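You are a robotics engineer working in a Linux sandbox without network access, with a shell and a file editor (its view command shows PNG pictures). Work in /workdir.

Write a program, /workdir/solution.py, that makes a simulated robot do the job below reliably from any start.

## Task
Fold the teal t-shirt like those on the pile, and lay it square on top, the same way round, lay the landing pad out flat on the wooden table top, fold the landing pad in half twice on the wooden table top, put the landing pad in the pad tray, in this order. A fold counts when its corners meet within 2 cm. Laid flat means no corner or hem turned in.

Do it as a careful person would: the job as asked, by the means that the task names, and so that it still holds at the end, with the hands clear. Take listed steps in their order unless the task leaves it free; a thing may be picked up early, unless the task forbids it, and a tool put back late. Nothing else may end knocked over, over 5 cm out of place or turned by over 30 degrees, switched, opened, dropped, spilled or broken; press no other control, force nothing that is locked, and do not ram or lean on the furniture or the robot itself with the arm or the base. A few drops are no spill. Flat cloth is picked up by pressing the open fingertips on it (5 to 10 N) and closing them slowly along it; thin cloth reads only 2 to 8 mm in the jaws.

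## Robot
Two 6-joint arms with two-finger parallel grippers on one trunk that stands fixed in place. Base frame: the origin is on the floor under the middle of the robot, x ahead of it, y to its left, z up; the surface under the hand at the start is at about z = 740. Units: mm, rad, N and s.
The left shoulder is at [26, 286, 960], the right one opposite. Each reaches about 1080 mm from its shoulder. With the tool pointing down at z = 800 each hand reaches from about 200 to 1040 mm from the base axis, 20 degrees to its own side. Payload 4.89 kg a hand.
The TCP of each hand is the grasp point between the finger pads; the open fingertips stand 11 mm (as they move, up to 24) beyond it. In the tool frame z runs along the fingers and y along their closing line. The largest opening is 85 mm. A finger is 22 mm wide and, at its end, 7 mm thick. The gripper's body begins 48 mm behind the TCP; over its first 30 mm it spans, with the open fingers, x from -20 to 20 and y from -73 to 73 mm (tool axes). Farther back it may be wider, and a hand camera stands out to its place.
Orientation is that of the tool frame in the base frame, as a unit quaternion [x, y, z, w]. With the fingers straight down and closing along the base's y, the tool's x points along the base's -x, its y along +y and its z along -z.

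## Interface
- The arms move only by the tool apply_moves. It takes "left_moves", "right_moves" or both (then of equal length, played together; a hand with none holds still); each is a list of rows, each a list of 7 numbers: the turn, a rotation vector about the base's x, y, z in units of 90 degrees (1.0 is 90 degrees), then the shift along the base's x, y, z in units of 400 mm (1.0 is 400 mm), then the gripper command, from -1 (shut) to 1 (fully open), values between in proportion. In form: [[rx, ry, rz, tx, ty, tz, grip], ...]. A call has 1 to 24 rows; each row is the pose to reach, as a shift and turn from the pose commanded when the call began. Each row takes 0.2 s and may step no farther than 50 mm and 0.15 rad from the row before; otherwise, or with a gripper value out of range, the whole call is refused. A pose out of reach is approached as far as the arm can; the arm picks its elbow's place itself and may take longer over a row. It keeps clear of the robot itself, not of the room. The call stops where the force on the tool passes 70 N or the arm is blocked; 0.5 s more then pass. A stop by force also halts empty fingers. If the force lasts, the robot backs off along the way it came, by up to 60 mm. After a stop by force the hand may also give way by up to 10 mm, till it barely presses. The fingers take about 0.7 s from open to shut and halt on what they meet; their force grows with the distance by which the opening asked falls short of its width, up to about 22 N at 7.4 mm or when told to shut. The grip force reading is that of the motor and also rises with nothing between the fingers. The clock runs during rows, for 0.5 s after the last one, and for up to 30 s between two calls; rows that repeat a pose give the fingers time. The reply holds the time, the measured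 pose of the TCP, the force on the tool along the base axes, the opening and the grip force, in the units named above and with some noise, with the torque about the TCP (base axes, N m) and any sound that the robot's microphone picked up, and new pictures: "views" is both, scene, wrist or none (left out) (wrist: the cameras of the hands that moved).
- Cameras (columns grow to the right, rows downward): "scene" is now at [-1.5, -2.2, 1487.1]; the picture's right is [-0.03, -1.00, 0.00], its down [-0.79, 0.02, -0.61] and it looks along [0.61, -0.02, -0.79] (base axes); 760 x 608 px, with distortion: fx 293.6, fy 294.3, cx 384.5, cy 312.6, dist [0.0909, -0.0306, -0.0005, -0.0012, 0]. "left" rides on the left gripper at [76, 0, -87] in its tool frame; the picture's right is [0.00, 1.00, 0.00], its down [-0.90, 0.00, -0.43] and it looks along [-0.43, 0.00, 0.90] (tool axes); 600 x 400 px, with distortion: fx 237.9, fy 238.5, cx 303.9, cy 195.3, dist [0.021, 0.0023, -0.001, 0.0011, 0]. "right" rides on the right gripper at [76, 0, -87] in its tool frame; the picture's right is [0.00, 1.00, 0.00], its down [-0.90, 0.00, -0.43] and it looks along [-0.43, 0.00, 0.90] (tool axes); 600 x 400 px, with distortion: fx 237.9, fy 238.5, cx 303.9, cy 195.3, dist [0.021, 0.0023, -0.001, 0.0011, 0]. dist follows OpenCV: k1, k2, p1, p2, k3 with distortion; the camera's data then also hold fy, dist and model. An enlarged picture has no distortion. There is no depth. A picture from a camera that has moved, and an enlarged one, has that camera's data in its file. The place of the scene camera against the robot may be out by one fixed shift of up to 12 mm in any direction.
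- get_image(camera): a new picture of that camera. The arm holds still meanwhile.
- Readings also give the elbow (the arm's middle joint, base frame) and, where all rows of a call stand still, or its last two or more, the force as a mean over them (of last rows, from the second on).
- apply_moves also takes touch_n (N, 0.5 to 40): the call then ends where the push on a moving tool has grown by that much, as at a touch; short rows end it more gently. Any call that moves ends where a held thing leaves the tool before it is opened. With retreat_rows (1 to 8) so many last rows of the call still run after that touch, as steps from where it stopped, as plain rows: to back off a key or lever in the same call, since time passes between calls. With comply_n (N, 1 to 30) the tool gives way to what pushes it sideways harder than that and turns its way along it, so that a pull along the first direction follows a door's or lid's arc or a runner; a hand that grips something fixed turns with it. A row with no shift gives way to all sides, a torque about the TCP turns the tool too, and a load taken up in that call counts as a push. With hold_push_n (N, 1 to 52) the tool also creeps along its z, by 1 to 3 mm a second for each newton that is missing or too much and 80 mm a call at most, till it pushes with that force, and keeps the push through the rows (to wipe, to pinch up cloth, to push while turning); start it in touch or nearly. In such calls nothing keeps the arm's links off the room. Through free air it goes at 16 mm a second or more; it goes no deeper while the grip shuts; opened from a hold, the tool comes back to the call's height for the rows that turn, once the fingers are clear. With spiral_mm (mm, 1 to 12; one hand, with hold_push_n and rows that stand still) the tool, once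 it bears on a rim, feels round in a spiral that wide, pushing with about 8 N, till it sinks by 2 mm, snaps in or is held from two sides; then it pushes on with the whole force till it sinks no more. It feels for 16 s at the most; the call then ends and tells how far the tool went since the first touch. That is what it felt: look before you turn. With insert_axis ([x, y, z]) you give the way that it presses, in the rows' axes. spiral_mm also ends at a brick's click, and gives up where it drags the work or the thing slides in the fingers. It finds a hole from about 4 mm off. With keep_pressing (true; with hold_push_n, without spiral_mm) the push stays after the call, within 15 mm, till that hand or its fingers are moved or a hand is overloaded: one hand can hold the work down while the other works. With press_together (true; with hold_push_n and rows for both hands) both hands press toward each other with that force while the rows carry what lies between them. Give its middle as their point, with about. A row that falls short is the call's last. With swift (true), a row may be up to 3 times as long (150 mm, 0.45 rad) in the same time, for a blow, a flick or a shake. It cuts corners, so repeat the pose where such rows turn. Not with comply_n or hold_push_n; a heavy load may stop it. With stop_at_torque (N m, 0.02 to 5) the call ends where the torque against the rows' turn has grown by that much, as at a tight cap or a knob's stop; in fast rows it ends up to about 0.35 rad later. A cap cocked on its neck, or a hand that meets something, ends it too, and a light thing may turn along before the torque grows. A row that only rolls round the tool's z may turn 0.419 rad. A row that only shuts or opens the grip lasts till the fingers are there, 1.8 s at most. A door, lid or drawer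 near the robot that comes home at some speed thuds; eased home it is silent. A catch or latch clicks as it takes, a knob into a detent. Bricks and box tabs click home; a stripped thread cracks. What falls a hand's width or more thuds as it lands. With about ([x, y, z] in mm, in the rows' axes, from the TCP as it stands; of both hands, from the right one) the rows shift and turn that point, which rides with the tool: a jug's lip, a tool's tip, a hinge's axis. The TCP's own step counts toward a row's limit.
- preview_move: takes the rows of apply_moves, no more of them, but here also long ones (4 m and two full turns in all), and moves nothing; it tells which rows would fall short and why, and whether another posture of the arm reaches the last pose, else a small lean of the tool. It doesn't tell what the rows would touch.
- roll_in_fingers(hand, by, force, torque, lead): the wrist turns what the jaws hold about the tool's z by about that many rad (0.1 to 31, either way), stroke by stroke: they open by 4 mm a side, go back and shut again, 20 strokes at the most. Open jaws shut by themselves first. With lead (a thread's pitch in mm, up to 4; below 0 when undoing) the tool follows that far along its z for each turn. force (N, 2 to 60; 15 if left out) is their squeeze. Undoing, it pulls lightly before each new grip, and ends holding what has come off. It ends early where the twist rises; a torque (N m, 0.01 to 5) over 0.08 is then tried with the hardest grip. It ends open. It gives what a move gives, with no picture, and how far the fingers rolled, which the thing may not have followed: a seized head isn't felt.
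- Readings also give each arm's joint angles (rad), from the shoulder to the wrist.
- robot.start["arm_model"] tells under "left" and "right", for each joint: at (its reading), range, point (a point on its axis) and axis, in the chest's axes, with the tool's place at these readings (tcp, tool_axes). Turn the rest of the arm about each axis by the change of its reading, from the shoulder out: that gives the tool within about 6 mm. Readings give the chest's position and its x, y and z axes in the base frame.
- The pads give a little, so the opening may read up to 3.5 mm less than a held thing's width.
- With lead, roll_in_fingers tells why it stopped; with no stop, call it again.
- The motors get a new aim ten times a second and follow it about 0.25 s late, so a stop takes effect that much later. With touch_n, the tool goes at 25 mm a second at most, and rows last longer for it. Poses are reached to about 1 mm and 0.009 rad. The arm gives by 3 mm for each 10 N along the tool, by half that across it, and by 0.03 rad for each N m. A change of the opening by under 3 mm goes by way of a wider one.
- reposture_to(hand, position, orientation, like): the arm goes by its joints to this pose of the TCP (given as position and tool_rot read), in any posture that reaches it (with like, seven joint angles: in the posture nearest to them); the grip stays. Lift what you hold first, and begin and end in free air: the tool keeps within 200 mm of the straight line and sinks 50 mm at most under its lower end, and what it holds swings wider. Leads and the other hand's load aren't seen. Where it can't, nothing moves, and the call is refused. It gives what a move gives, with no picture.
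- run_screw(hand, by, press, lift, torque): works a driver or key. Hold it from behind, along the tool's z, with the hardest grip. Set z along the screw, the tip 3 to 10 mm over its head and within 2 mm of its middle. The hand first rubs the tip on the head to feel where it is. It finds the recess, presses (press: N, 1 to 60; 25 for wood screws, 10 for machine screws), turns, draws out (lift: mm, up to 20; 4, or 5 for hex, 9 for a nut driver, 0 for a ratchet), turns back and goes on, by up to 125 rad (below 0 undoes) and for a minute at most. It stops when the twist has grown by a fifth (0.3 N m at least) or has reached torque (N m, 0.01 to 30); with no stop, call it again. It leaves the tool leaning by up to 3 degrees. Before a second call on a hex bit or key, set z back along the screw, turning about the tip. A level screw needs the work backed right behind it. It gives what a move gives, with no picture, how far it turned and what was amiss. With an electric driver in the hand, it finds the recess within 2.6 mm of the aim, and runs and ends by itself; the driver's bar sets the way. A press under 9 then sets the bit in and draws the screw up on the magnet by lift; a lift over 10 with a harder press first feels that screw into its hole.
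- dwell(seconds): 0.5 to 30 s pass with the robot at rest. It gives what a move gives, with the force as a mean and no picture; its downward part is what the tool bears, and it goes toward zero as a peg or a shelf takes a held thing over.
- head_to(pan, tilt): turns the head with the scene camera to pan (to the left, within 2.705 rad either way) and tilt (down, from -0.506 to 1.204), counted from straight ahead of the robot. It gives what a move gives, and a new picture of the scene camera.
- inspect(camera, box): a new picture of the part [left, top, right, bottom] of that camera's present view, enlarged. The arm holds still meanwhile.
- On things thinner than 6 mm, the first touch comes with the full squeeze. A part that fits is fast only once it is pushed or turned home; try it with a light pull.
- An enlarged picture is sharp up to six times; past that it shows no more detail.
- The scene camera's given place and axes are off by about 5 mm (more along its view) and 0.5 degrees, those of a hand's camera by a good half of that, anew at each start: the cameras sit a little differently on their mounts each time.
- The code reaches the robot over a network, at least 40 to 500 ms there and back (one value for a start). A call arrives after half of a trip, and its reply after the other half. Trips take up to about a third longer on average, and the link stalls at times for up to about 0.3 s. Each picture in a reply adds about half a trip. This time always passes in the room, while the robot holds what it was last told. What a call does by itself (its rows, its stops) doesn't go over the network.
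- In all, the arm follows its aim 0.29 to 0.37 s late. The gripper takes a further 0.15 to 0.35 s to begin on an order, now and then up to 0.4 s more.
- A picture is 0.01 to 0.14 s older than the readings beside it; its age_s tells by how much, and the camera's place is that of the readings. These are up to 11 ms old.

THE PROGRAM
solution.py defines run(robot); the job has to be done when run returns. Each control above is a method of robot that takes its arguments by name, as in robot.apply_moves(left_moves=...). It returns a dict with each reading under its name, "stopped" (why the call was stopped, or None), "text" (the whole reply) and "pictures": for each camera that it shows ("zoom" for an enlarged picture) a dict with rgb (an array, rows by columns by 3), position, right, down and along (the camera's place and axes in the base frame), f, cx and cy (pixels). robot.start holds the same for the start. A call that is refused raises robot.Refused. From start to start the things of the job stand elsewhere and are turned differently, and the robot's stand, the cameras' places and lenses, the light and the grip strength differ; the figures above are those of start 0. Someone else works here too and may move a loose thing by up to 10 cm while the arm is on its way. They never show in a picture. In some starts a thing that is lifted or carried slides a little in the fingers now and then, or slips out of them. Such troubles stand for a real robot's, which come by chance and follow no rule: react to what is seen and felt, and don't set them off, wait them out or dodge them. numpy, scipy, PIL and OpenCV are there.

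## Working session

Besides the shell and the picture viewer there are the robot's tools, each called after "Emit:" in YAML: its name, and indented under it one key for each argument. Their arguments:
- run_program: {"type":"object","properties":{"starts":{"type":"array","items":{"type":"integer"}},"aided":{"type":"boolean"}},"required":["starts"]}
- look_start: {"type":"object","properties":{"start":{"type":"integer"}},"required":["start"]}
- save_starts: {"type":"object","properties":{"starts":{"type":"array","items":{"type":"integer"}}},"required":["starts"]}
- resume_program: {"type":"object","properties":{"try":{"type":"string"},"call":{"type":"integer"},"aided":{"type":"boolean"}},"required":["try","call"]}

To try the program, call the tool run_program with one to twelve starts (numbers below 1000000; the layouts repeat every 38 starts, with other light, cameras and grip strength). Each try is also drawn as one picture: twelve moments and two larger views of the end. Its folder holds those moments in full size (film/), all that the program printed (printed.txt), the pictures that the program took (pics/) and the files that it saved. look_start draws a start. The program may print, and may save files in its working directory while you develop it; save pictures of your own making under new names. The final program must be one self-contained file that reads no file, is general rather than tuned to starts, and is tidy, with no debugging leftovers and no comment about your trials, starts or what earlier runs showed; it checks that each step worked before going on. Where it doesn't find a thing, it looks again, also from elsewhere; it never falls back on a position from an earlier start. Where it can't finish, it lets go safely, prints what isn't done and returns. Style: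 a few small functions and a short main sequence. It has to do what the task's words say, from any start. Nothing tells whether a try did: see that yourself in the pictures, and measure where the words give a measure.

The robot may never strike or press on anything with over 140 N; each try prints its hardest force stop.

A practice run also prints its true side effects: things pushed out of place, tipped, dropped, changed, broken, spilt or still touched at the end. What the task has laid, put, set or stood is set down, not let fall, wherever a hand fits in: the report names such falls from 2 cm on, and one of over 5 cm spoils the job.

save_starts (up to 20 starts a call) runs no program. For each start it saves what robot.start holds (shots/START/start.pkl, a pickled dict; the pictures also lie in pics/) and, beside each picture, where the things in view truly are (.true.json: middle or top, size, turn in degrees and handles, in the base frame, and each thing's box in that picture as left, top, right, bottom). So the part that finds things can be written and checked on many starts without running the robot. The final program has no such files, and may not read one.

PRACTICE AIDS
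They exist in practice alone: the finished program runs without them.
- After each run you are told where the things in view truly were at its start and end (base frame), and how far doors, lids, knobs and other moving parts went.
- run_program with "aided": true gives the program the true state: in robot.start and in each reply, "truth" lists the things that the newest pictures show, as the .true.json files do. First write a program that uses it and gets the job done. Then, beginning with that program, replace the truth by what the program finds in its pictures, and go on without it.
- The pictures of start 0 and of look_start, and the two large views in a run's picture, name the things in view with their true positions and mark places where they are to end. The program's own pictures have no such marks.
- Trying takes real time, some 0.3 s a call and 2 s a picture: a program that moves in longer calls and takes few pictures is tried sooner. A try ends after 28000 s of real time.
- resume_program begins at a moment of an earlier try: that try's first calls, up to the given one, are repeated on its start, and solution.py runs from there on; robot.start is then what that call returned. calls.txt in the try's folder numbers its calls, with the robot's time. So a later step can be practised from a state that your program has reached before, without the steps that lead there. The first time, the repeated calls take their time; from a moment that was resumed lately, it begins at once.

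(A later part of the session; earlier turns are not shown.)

View /workdir/my/m.png

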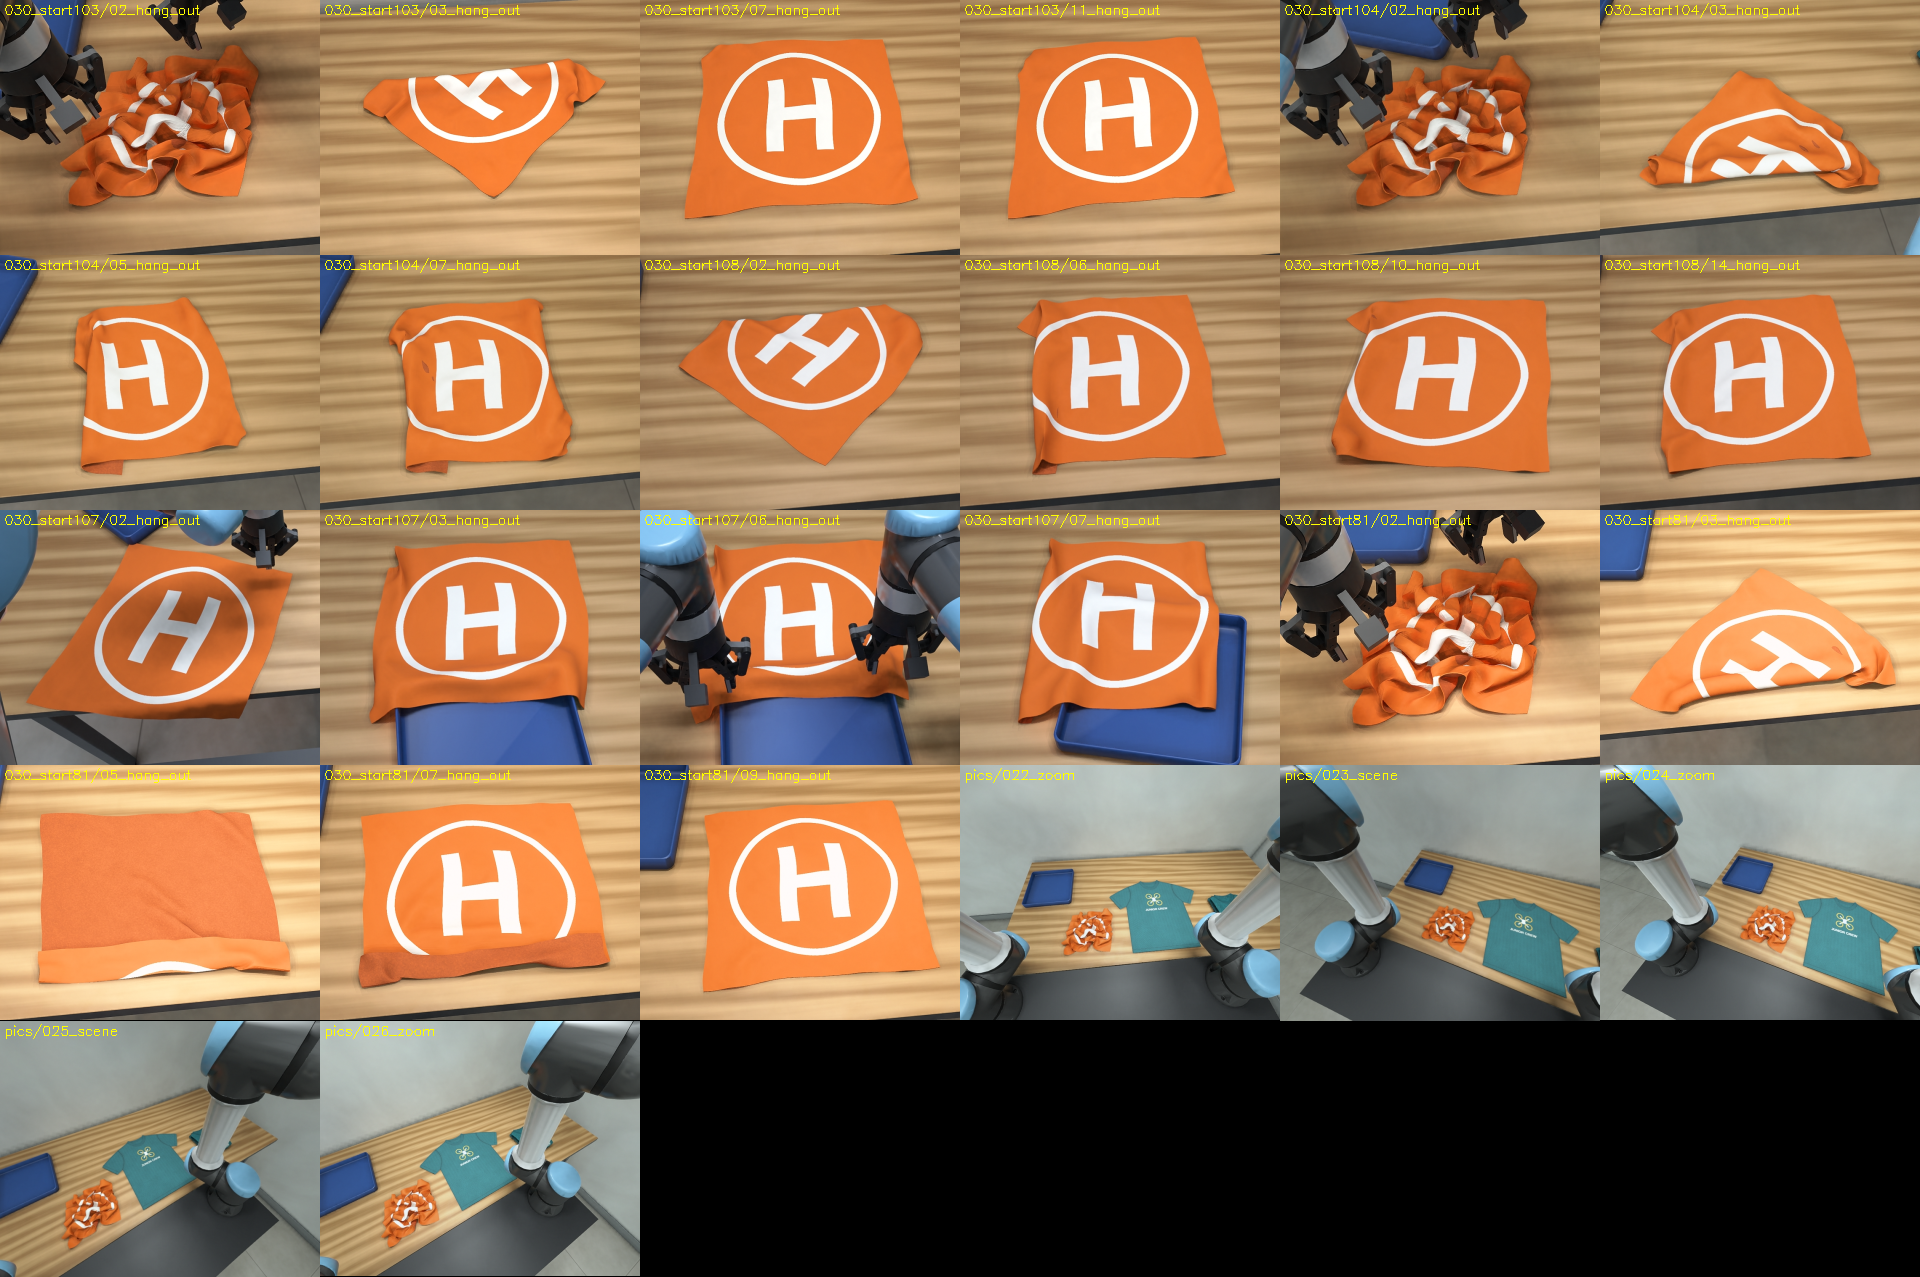

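```bash
cd /workdir && ls && wc -l src/* dev/* tools/* && cat src/00_head* src/10_arms*
```

```text
__pycache__
dev
my
old
pics
runs
shots
solution.py
src
start0
tools
   107 src/00_head.py
   170 src/10_arms.py
   157 src/20_eye.py
   134 src/30_cloth.py
    66 src/40_shirt.py
   110 src/50_flat.py
   110 src/60_fold.py
    32 src/70_job.py
   152 dev/base.py
    61 dev/dbg.py
    40 dev/e1.py
    58 dev/e10.py
    61 dev/e2.py
    36 dev/e3.py
    18 dev/e4.py
    96 dev/e5.py
   106 dev/e6.py
    25 dev/e7.py
    57 dev/e8.py
    82 dev/e9.py
     2 dev/errs.py
     6 dev/ident.py
     8 dev/once.py
    35 dev/padonly.py
    12 dev/res.py
   102 dev/spy.py
    33 dev/v14.py
    81 dev/v16.py
    90 dev/v17.py
   105 dev/v18.py
    59 dev/v19.py
    84 dev/v20.py
    94 dev/v21.py
   125 dev/v22.py
   128 dev/v23.py
   135 dev/v24.py
   141 dev/v25.py
    24 dev/v26.py
     6 dev/x.py
     2 tools/build.sh
    17 tools/calchk.py
    14 tools/crop.py
     5 tools/ed.py
     7 tools/errs.py
    17 tools/feas.py
    45 tools/fitarm.py
    15 tools/hang.py
     2 tools/last.sh
    10 tools/lib.py
    13 tools/mont.py
    35 tools/plan.py
    25 tools/probe.py
    27 tools/probe2.py
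     2 tools/rb.sh
     8 tools/starts.py
    12 tools/starts2.py
     3 tools/steps.sh
    11 tools/sub.py
    20 tools/toptest.py
    21 tools/vis.py
  3259 total
"""Folds the t-shirt onto the pile; lays the landing pad out, folds it twice and puts it in its tray.

Every fold is made alike: two hands pinch the cloth on the fold line, lift it till it hangs, and lay it down again.
"""
import itertools

import cv2
import numpy as np
from scipy import ndimage
from scipy.optimize import least_squares
from scipy.spatial.transform import Rotation as Rot

HANDS = ("left", "right")
SIDE = {"left": 1, "right": -1}
UP = np.array([0.0, 0.0, 1.0])
QUARTER = np.pi / 2
TABLE = 740.0               # height of the table top
TIP = 24.0                  # shut fingertips beyond the TCP
REACH = 803.0               # usable stretch from shoulder to wrist
PAD_SIDE = 380.0
PILE_TOP = 42.0
TRAY_RIM = 35.0
TRAY_FLOOR = 4.0
MEET = 20.0                 # corners this close count as meeting


class Failed(Exception):
    """A step did not work out."""


def require(condition, otherwise):
    if not condition:
        raise Failed(otherwise)


# ---------------------------------------------------------------- geometry

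def unit(angle):
    return np.array([np.cos(angle), np.sin(angle)])


def heading(v):
    return float(np.arctan2(v[1], v[0]))


def wrap(angle, period=2 * np.pi):
    return (angle + period / 2) % period - period / 2


def area(outline):
    return cv2.contourArea(np.float32(outline))


def hull(outline):
    return cv2.convexHull(np.float32(outline))[:, 0]


def depth(outline, point):
    """How far the point lies inside the outline."""
    return cv2.pointPolygonTest(np.float32(outline), (float(point[0]), float(point[1])), True)


def evenly(outline, step=3.0):
    ring = np.vstack([outline, outline[:1]])
    way = np.r_[0, np.cumsum(np.linalg.norm(np.diff(ring, axis=0), axis=1))]
    return np.stack([np.interp(np.arange(0, way[-1] + 1e-6, step), way, axis) for axis in ring.T], 1)


class Frame:
    """A rectangle on the table: u runs along its angle, v to the left of that."""

    def __init__(self, centre, angle, size=(0, 0)):
        self.centre, self.angle, self.size = np.array(centre, float), angle, np.array(size, float)
        self.axes = np.array([unit(angle), unit(angle + QUARTER)])

    @classmethod
    def fitted(cls, outline, near):
        """The rectangle that follows an outline's sides, with u the direction closest to `near`."""
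        chords = (outline - np.roll(outline, 12, 0)) @ [1, 1j]
        axes = cls((0, 0), near + wrap(np.angle((chords ** 4).sum()) / 4 - near, QUARTER))
        low, high = np.percentile(axes.local(outline), [5, 95], axis=0)
        return cls(axes.at(*(low + high) / 2), axes.angle, high - low)

    def at(self, u, v=0.0):
        return self.centre + (u, v) @ self.axes

    def local(self, points):
        return (points - self.centre) @ self.axes.T

    def turned(self, quarters):
        return Frame(self.centre, self.angle + quarters * QUARTER, np.roll(self.size, quarters))

    def lengthwise(self):
        """The same rectangle with u along its long side, away from the robot."""
        return self.turned(-1 if self.angle > 0 else 1) if self.size[1] > 1.4 * self.size[0] else self

    def edges(self, outline, u):
        """The v of the outline's left and right edge at u."""
        local = self.local(outline)
        off = np.abs(local[:, 0] - u)
        across = local[off < off.min() + 5, 1]
        return np.array([across.max(), across.min()])

    def rim(self):
        return evenly(self.centre + np.array([(1, 1), (-1, 1), (-1, -1), (1, -1)]) * self.size / 2 @ self.axes, 24)


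# ---------------------------------------------------------------- arms

def pose(xy, height, yaw=0.0, lean=(0, 0), opening=0.0):
    """Fingertips at xy and height over the table; the wrist leans toward `lean` (rad)."""
    return np.array([xy[0], xy[1], height, yaw, lean[0], lean[1], opening], float)


def moved(p, by=(0, 0, 0), opening=None):
    return np.r_[p[:3] + by, p[3:6], p[6] if opening is None else opening]


def shortfall(opening):
    """How far open fingertips stay short of shut ones."""
    return 13 * (opening / 85) ** 2.3


def rotation(p):
    return Rot.from_rotvec([-p[5], p[4], 0]) * Rot.from_quat([-np.sin(p[3] / 2), np.cos(p[3] / 2), 0, 0])


def tcp(p):
    return p[:3] + TABLE * UP - rotation(p).apply(TIP * UP)


def arm_shape(hand, p):
    """The arm's stretch, its pan angle and balls (x, y, z, radius) that cover its links."""
    tx, ty, tz = rotation(p).as_matrix().T
    base = np.array([60.0, 420.0 * SIDE[hand], 960.0])
    tip = p[:3] + TABLE * UP
    wrist = tip - 266 * tz
    span = max(np.hypot(*(wrist - base)[:2]), 135)
    pan = heading(wrist - base) + SIDE[hand] * np.arcsin(134 / span)
    out, left = np.r_[unit(pan), 0], np.r_[unit(pan + np.pi / 2), 0]
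    inward = -SIDE[hand] * left
    link = np.cross(tz, left)
    link /= np.linalg.norm(link)
    knuckle = wrist - 100 * link
    far, high = (knuckle - base) @ out, (knuckle - base)[2]
    stretch = np.hypot(far, high)
    rise = np.arctan2(high, far) + np.arccos(np.clip((stretch ** 2 + 425 ** 2 - 392 ** 2) / (850 * stretch), -1, 1))
    elbow = base + 425 * (np.cos(rise) * out + np.sin(rise) * UP)
    rods = [(base - 120 * UP, base, 70, 3), (base, base + 150 * inward, 90, 3),
            (base + 138 * inward, elbow + 138 * inward, 64, 9), (elbow, elbow + 150 * inward, 98, 3),
            (elbow, knuckle - 127 * inward, 44, 9), (knuckle - 145 * inward, knuckle, 44, 4),
            (knuckle - 20 * link, wrist, 44, 4), (wrist - 20 * tz, tip - 110 * tz, 44, 5),
            (tip - 90 * tz - 42 * ty, tip - 90 * tz + 42 * ty, 26, 3),
            (tip - 115 * tz + 50 * tx, tip - 115 * tz + 80 * tx, 25, 2), (tip - 50 * tz, tip - 12 * tz, 18, 2)]
    balls = [np.c_[np.linspace(a, b, n), np.full(n, r)] for a, b, r, n in rods]
    return stretch, pan, np.vstack(balls)


def reaching(hand, p):
    """The pose, leaned toward the shoulder as far as it takes to reach it."""
    home = np.array([60, 420 * SIDE[hand]]) - p[:2]
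    p = p.copy()
    for _ in range(40):
        if arm_shape(hand, p)[0] <= REACH:
            break
        p[4:6] += 0.03 * home / np.linalg.norm(home)
    return p


def arm_gap(step):
    a, b = (arm_shape(h, step[h])[2] for h in HANDS)
    return (np.linalg.norm(a[:, None, :3] - b[None, :, :3], axis=2) - a[:, None, 3] - b[None, :, 3]).min()


def eased(step, gap=15):
    """The step, with the wrists leaned so that the arms reach it and keep apart."""
    for lean in np.arange(0, 0.5, 0.04):
        poses = {h: reaching(h, p + pose((0, 0), 0, 0, (0, SIDE[h] * lean))) for h, p in step.items()}
        if len(poses) < 2 or arm_gap(poses) > gap:
            break
    return poses


def straight(start, end, pace):
    """The rows from one step to another."""
    change = {h: end[h] - start[h] for h in start}
    n = int(max(max(np.linalg.norm(d[:3]) / pace, np.linalg.norm(d[3:6]) / 0.11) for d in change.values())) + 1
    return [{h: start[h] + change[h] * (i + 1) / n for h in start} for i in range(n)]


def feasible(step, spare=70):
    """Whether the two arms can take these poses with little leaning."""
    for hand, p in step.items():
        stretch, pan, _ = arm_shape(hand, p)
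        if not 180 < stretch < REACH + spare + 0.2 * p[2] or abs(p[3] - pan) > 3:
            return False
    return arm_gap({h: reaching(h, p) for h, p in step.items()}) > 15


class Arms:
    """Moves the hands through poses, each step given as {hand: pose}."""

    def __init__(self, robot):
        self.robot, self.state, self.laden = robot, robot.start, []
        self.grip = {h: self.opening(h) if self.opening(h) > 18 else 0.0 for h in HANDS}

    def opening(self, hand):
        return self.state[hand + "_opening"]

    def at(self, hand):
        rot = Rot.from_quat(self.state[hand + "_tool_rot"])
        back = -rot.apply(UP)
        lean = back[:2] / np.sinc(np.arccos(min(back[2], 1.0)) / np.pi)
        ahead = (Rot.from_rotvec([lean[1], -lean[0], 0]) * rot).apply([-1, 0, 0])
        tip = np.array(self.state[hand + "_position"]) - TIP * back
        pan = -SIDE[hand] * self.state[hand + "_joint angles"][0]
        return pose(tip, tip[2] - TABLE, pan + wrap(heading(ahead) - pan), lean, self.grip[hand])

    def play(self, rows, **options):
        moves = {}
        for h in rows[0]:
            now = self.at(h)
            moves[h + "_moves"] = [np.r_[(rotation(r[h]) * rotation(now).inv()).as_rotvec() / (np.pi / 2),
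                                         (tcp(r[h]) - tcp(now)) / 400,
                                         np.clip(r[h][6] / 42.5 - 1, -1, 1)].tolist() for r in rows]
        self.state = self.robot.apply_moves(**moves, **options)
        self.grip.update({h: p[6] for h, p in rows[-1].items()})

    def go(self, *steps, pace=42):
        """Runs through the steps at `pace` mm a row, and goes on if cloth slips from a hand."""
        rows = [{h: self.at(h) for h in steps[0]}]
        for step in steps:
            way = straight(rows[-1], eased(step), pace)
            if len(step) == 2 and min(map(arm_gap, way)) < 10:
                way = straight(rows[-1], eased(min(way, key=arm_gap), 30), pace)
                way += straight(way[-1], eased(step), pace)
            rows += way
        del rows[0]
        while rows:
            self.play(rows[:24])
            misses = [max(np.linalg.norm((self.at(h) - p)[:6] * np.repeat([1, 150], 3)) for h, p in row.items())
                      for row in rows[:24]]
            if "left the tool" in (self.state["stopped"] or ""):
                return self.go(*rows[np.argmin(misses):], pace=pace + 1)
            require(not self.state["stopped"] and misses[-1] < 16, "an arm was held up")
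            rows = rows[24:]

    def park(self, aside=0):
        """Takes the hands out of the head camera's view."""
        self.put_down()
        risen = {h: pose(p, max(p[2], 150), p[3]) for h, p in zip(HANDS, map(self.at, HANDS))}
        parked = {"left": pose((560 - aside, 580 + aside), 300), "right": pose((560 - aside, -680 - aside / 2), 300)}
        if any(np.linalg.norm(risen[h][:3] - parked[h][:3]) > 10 for h in HANDS):
            self.go(risen, parked)

    def holding(self, hands):
        return all(self.opening(h) > 0.8 for h in hands)

    def tension(self):
        """The pull of what is stretched between the hands."""
        pull = np.subtract(self.state["right_wrist_force"], self.state["left_wrist_force"])
        return pull[:2] @ unit(heading(self.at("left") - self.at("right"))) / 2

    def let_go(self, opening):
        opened = {h: moved(self.at(h), opening=opening) for h in self.laden}
        self.laden = []
        self.play([opened])
        self.go({h: moved(p, -rotation(p).apply(40 * UP)) for h, p in opened.items()}, pace=15)

    def put_down(self):
        """Lowers whatever the hands hold till they touch, and lets go."""
        if self.laden:
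            now = {h: self.at(h) for h in self.laden}
            self.play(straight(now, {h: moved(p, min(15 - p[2], 0) * UP) for h, p in now.items()}, 20), touch_n=4)
            self.let_go(50)
```

```bash
cd /workdir && cat src/20_eye* src/30_cloth*
```

```text
# ---------------------------------------------------------------- pictures

# log(red / green) and log(blue / green), counted from those of the wood
TINTS = {"wood": (0, 0), "face": (0.43, -0.49), "back": (0.43, -0.17), "grey": (-0.22, 0.35),
         "teal": (-0.8, 0.42), "blue": (-0.69, 0.9), "joint": (-0.58, 0.57)}
COLOURS = {"t-shirt": ["teal"], "pile": ["teal"], "pad": ["face", "back"], "tray": ["blue"]}


def project(cam, points):
    seen = (np.asarray(points, float) - cam["position"]) @ np.c_[cam["right"], cam["down"], cam["along"]]
    flat = seen[..., :2] / np.maximum(seen[..., 2:], 1)
    k1, k2 = cam.get("dist", (0, 0))[:2]
    r2 = np.minimum((flat ** 2).sum(-1, keepdims=True), 2)
    return flat * (1 + k1 * r2 + k2 * r2 ** 2) * cam["f"] + (cam["cx"], cam["cy"])


def raised(xy, height):
    xy = np.atleast_2d(xy)
    return np.c_[xy, np.full(len(xy), TABLE + height)]


def corrected(cam, error):
    turn = Rot.from_rotvec(error[3:])
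    return {**cam, "position": cam["position"] + error[:3], **{k: turn.apply(cam[k]) for k in ("right", "down", "along")}}


def morph(mask, how, size):
    return cv2.morphologyEx(np.uint8(mask), how, cv2.getStructuringElement(cv2.MORPH_ELLIPSE, (size | 1, size | 1)))


class View:
    """An undistorted picture with its pixels sorted by colour."""

    def __init__(self, cam):
        self.cam = cam
        self.logs = np.log(cv2.GaussianBlur(np.float32(cam["rgb"]), (0, 0), 1) + 4)
        tint = self.logs[..., ::2] - self.logs[..., 1:2]
        wood = np.abs(tint - (0.24, -0.39)).max(-1) < 0.16
        tint -= np.median(tint[wood], 0) if wood.any() else (0.24, -0.39)
        self.light = self.logs[..., 1] - np.median(self.logs[wood | ~wood.any(), 1])
        self.kind = np.argmin([np.linalg.norm(tint - t, axis=-1) for t in TINTS.values()], 0)
        self.kind[self.mask("wood") & (self.light < -0.9)] = list(TINTS).index("grey")

    def mask(self, *tints):
        return np.isin(self.kind, [list(TINTS).index(t) for t in tints])

    def share(self, tints, places, height=0):
        """The part of these places on the table that shows one of the tints."""
        pixels = project(self.cam, raised(places, height))
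        return ndimage.map_coordinates(np.float32(self.mask(*tints)), pixels.T[::-1], order=0).mean()

    def on_plane(self, pixels, height):
        c = self.cam
        flat = (np.atleast_2d(pixels) - (c["cx"], c["cy"])) / c["f"]
        rays = flat @ [c["right"], c["down"]] + c["along"]
        return c["position"][:2] + rays[:, :2] * (TABLE + height - c["position"][2]) / np.minimum(rays[:, 2:], -0.05)

    def traced(self, mask, height, least):
        """The outlines in mm of a mask's patches of at least that area, the largest first."""
        found = sorted(cv2.findContours(mask, cv2.RETR_EXTERNAL, cv2.CHAIN_APPROX_NONE)[0], key=cv2.contourArea)
        outlines = [self.on_plane(c[:, 0], height) for c in found[::-1]]
        return [evenly(o) for o in outlines if area(o) > least and np.linalg.norm(o.mean(0)) < 1400]

    def outlines(self, tints, height, least=12000):
        """The outlines of the patches of these tints with their white print."""
        mask = morph(self.mask(*tints), cv2.MORPH_OPEN, 3)
        white = self.mask("grey") & (self.light > 0) & morph(mask, cv2.MORPH_DILATE, int(self.cam["f"] / 22))
        if "face" in tints:
            mask = morph(mask | morph(white, cv2.MORPH_OPEN, 3), cv2.MORPH_CLOSE, 7)
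        return self.traced(mask, height, least)

    def layers(self, height):
        """The outlines of the stretches of the pad's face that no edge crosses."""
        light = self.logs[..., :2].mean(-1)
        edges = ndimage.gaussian_gradient_magnitude(light - ndimage.gaussian_filter(light, 4), 1) > 6 / self.cam["f"]
        return self.traced(morph(self.mask("face") & ~edges, cv2.MORPH_OPEN, 7), height, 300)


class Eye:
    """Finds things on the table in enlarged pictures."""

    def __init__(self, robot, arms):
        self.robot, self.arms, self.error, self.pan = robot, arms, np.zeros(6), None

    def turn(self, pan):
        if pan != self.pan:
            self.pan, self.scene = pan, self.robot.head_to(pan=pan - 0.1, tilt=0.92)["pictures"]["scene"]

    def look(self, places=None, height=0):
        size = np.array(self.scene["rgb"].shape[1::-1])
        box = np.r_[0, 0, size]
        if places is not None:
            pixels = project(self.scene, raised(places, height))
            low = np.clip(pixels.min(0) - 25, 0, size - 60)
            box = np.r_[low, np.clip(pixels.max(0) + 25, low + 60, size)]
        zoom = self.robot.inspect(camera="scene", box=box.astype(int).tolist())["pictures"]["zoom"]
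        return View(corrected(zoom, self.error))

    def from_hand(self, hand, box=(0, 0, 600, 400)):
        return View(self.robot.inspect(camera=hand, box=list(box))["pictures"]["zoom"])

    def find(self, thing, height, near=None, rank=0):
        """The outline of a thing: the patch nearest to a place, or else that of this rank in size."""
        for aside, pan in ((0, 0), (200, 0), (200, 0.45), (200, -0.45)):
            self.arms.park(aside)
            self.turn(pan)
            patches = self.look().outlines(COLOURS[thing], height)[rank:]
            patches = [o for o in patches if near is None or depth(o, near) > -90]
            if not patches:
                continue
            rough = patches[0] if near is None else max(patches, key=lambda o: depth(o, near))
            self.view = self.look(rough, height)
            patches = [o for o in self.view.outlines(COLOURS[thing], height) if depth(hull(o), rough.mean(0)) > 0]
            if patches:
                return patches[0]
        raise Failed(f"the {thing} is nowhere to be seen")

    def confirm(self, outline, height):
        """Makes sure that no bare table shows where a thing was seen."""
        inward = outline.mean(0) - outline
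        inside = outline + 10 * inward / np.linalg.norm(inward, axis=1, keepdims=True)
        inside = [p for p in inside if depth(outline, p) > 5]
        require(self.look(outline, height).share(["wood"], inside, height) < 0.11, "something has been moved")

    def fingertip(self, p):
        """The camera, the end of the dark fingers at pose p, and the pixel where it shows."""
        view = self.look(Frame(p[:2], 0, (120, 120)).rim(), p[2])
        end = p[:3] + TABLE * UP + rotation(p).apply([11, 0, -7])
        at, back = project(view.cam, [end, end - rotation(p).apply(UP)])
        steps = np.array([at - back, (at - back)[::-1] * (-1, 1)])
        light = view.logs.max(-1)
        pixels = np.stack(np.indices(light.shape)[::-1], -1)
        ahead, aside = np.moveaxis((pixels - at) @ np.linalg.inv(steps), -1, 0)
        near = (np.abs(aside) < 45) & (np.abs(ahead + 10) < 45)
        dark = (light < np.percentile(light[near], 3) + 0.4) & ~view.mask("teal", "blue")
        dark = near & (morph(dark, cv2.MORPH_OPEN, 7) > 0)
        if not dark.any():
            return None
        last = np.percentile(ahead[dark], 99.5)
        middle = np.percentile(aside[dark & (ahead > last - 10)], [3, 97]).mean()
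        return view.cam, end, at + (last, middle) @ steps

    def calibrate(self):
        """Finds how the head camera sits on its mount, from where it sees the fingertips."""
        self.turn(0)
        sights = []
        for spots in (((720, 200), (720, -400)), ((470, 130), (520, -330)), ((480, -80), (740, -240))):
            self.arms.go({h: pose(xy, 90, heading(xy), 0.45 * unit(heading(xy))) for h, xy in zip(HANDS, spots)})
            sights += filter(None, (self.fingertip(self.arms.at(h)) for h in HANDS))
        scale = np.repeat([8, 0.008], 3)

        def misfit(e):
            return np.concatenate([e] + [(project(corrected(c, e * scale), p) - seen) * 1000 / c["f"] for c, p, seen in sights])
        rough = least_squares(misfit, np.zeros(6), loss="soft_l1").x
        self.error += least_squares(misfit, rough, loss="cauchy", f_scale=2).x * scale


# ---------------------------------------------------------------- handling cloth

# Ways to lay hanging cloth down: (u, height, lean along u, v) of the hands, in the frame that the cloth is to fill
SIDES_UNDER = [(120, 345, 0, 0), (-75, 151, 0, 0), (70, 14, 0.6, 0)]
HEM_UNDER = [(130, 205, 0, 0), (120, 195, 0, 0), (-95, 25, -0.6, 0)]
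SPREAD = [(-220, 460, 0, 0), (-215, 350, 0, 0), (119, 45, 0, 0), (159, 12, 0, 0)]
DOUBLED = [(-150, 210, 0, 25), (-85, 160, 0, 25), (-10, 85, 0.3, 13), (75, 11, 0.6, 0)]
QUARTERED = np.multiply(DOUBLED, (1, 1, 1, 0))
# Ways to draw a pack into its place: (u, height) of the hand, counted from where it belongs
ONTO_PILE = [(-110, PILE_TOP + 58), (-22, PILE_TOP + 52), (-2, PILE_TOP + 20)]
INTO_TRAY = [(-136, TRAY_RIM + 37), (-41, TRAY_RIM + 10), (14, 12)]
# Turns of the two hands that make their jaws close along u, or across it
ALONG, ACROSS = (-QUARTER, QUARTER), (0, 0)


def abreast(frame, half, u, height, lean=0.0, v=0.0, turns=ALONG, opening=0.0):
    """Both hands side by side in a frame, leaning apart if they are close."""
    splay = np.interp(half, (90, 130), (0.2, 0)) * abs(np.sin(turns[0]))
    return {h: pose(frame.at(u, v + SIDE[h] * half), height, frame.angle + turn, (lean, SIDE[h] * splay) @ frame.axes, opening)
            for h, turn in zip(HANDS, turns)}


def between(left, right):
    """The frame and the half distance of two hands at these places."""
    return Frame((left + right) / 2, wrap(heading(left - right) - QUARTER)), np.linalg.norm(left - right) / 2


class Bench:
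    """The robot at its table."""

    def __init__(self, robot):
        self.arms = Arms(robot)
        self.eye = Eye(robot, self.arms)
        self.table, self.seen, self.pinched = None, {}, []

    def find(self, thing, height, near=None, rank=0):
        self.seen[thing] = self.eye.find(thing, height, near, rank)
        return self.seen[thing]

    def room(self, thing, wishes, steps):
        """The frame nearest to one of the wishes that is free for a thing and lets the arms run steps(frame)."""
        others = [hull(o) for name, o in self.seen.items() if name != thing]
        shifts = itertools.product(range(-300, 301, 30), range(-510, 511, 30), range(-300, 301, 75))
        for margin, (x, y, turn), wish in itertools.product((25, 0), sorted(shifts, key=np.linalg.norm), wishes):
            frame = Frame(wish.centre + (x, y), wish.angle + turn / 500, wish.size)
            if (all(depth(self.table, p) > margin and all(depth(o, p) < -10 - margin for o in others) for p in frame.rim())
                    and all(map(feasible, steps(frame)))):
                return frame
        raise Failed(f"there is no room for the {thing}")

    def approach(self, thing, grips):
        """Brings the hands over their places, and makes sure that the thing is still there."""
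        self.arms.go(*({h: moved(p, z * UP) for h, p in grips.items()} for z in (130, 65)))
        self.eye.confirm(self.seen[thing], min(p[2] for p in grips.values()))

    def pinch(self, grips, inward=(0, 0), push=7.5):
        """Presses the open fingers on the cloth and shuts them, the hands giving way by `inward`."""
        arms = self.arms
        self.pinched = [p[:2] for p in grips.values()]
        arms.go({h: moved(p, rotation(p).apply(shortfall(p[6]) * UP)) for h, p in grips.items()}, pace=25)
        now, arms.laden = {h: arms.at(h) for h in grips}, list(grips)
        arms.play([{h: moved(p, SIDE[h] * part * np.r_[inward, 0], p[6] * (1 - part)) for h, p in now.items()}
                   for part in ((0, 0, 0.33, 0.67, 1, 1, 1) if any(inward) else (0, 0, 1, 1))], hold_push_n=push)
        arms.play([{h: moved(arms.at(h), 1.5 * UP) for h in grips}] * 3)
        require(arms.holding(grips), "a pinch missed the cloth")

    def unpinch(self, opening, height):
        """Sets the fingertips on the table and opens them along it, which takes the pleat out."""
        now = {h: self.arms.at(h) for h in self.arms.laden}
        self.arms.go(*({h: moved(p, (height - shortfall(o) - p[2]) * UP, o) for h, p in now.items()}
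                       for o in (0, 0, opening / 2, opening, opening + 10)), pace=8)
        self.arms.let_go(opening + 10)

    def wipe(self, thing, start, end, push=6):
        """Presses shut fingers on the cloth and slides it along the table."""
        self.approach(thing, start)
        self.arms.go(start, pace=25)
        start, end = eased(start), eased(end)
        self.arms.play([{h: p + (end[h] - p) * part for h, p in start.items()}
                        for part in np.r_[0, 0, np.linspace(0, 1, 14)]], hold_push_n=push)
        self.arms.go({h: moved(self.arms.at(h), 50 * UP) for h in end})

    def take(self, thing, left, right, height=2, turns=ALONG, slack=15):
        """Pinches cloth at two places, raises it a little and draws it taut."""
        frame, half = between(left, right)
        inward = 20 if turns == ACROSS else 0
        grips = abreast(frame, half, 0, height, turns=turns, opening=48)
        self.approach(thing, grips)
        self.pinch(grips, -inward * frame.axes[1])
        half -= inward
        for half in np.arange(half, half + slack + 1, 3 if slack < 20 else 6):
            self.arms.go(*[abreast(frame, half, 0, 60, turns=turns)] * 4)
            require(self.arms.holding(HANDS), f"the {thing} slipped out")
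            if self.arms.tension() > 2:
                break

    def lay(self, thing, wishes, way):
        """Lifts what both hands hold till it hangs, and lays it down near one of the wishes."""
        here, half = between(*(self.arms.at(h)[:2] for h in HANDS))
        half -= max(self.arms.tension() - 4, 0) / 1.5
        turns = [self.arms.at(h)[3] - here.angle for h in HANDS]

        def steps(frame):
            return [abreast(frame, half, *point, turns) for point in way]
        frame = self.room(thing, wishes, lambda f: steps(f) + [abreast(f.lengthwise(), f.size.min() / 2 - 20, 0, 0)])
        first, *rest = steps(frame)
        halfway = Frame((3 * here.centre + frame.at(way[0][0])) / 4, (3 * here.angle + frame.angle) / 4)
        self.arms.go(abreast(halfway, half, 0, way[0][1], turns=turns), *[first] * 5, pace=28)
        self.arms.go(*rest, pace=18 if way[0][1] < 300 else 22)
        self.pinched = [p[:2] for p in rest[-1].values()]
        return frame

    def smooth_out(self, ahead):
        """Undoes the pleats of two pinches: the fingers open on the table while the hands move apart."""
        frame, half = between(*(self.arms.at(h)[:2] for h in HANDS))
        self.arms.go(abreast(frame, half, 0, 2, turns=ACROSS), pace=10)
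        self.arms.play([eased(abreast(frame, half + 27 * part, ahead * u, 2 - 4 * part ** 2, turns=ACROSS, opening=54 * part))
                        for part, u in zip((0, 0, 0.2, 0.4, 0.6, 0.8, 1, 1, 1, 1), (0,) * 7 + (7, 14, 21))], hold_push_n=5)
        self.arms.let_go(54)

    def tow(self, hand, pack, goal, onto, way):
        """Draws the folded cloth that a hand holds from the frame `pack` up into the frame `goal`."""
        held = self.arms.at(hand)

        def at(frame, ahead, height):
            return {hand: pose(frame.at(*pack.local(held[:2]) + (ahead, 0)), height, held[3] + frame.angle - pack.angle)}
        run_up = np.clip(-goal.local(pack.centre)[0] - 40, 140, 240)
        self.arms.go(at(pack, 5, held[2] + 47), at(goal, -run_up, way[0][1]), pace=18)
        require(self.arms.holding([hand]), "the cloth slipped out")
        self.eye.confirm(self.seen[onto], 20)
        self.arms.go(*(at(goal, *point) for point in way), pace=16)
        self.arms.let_go(30)
```

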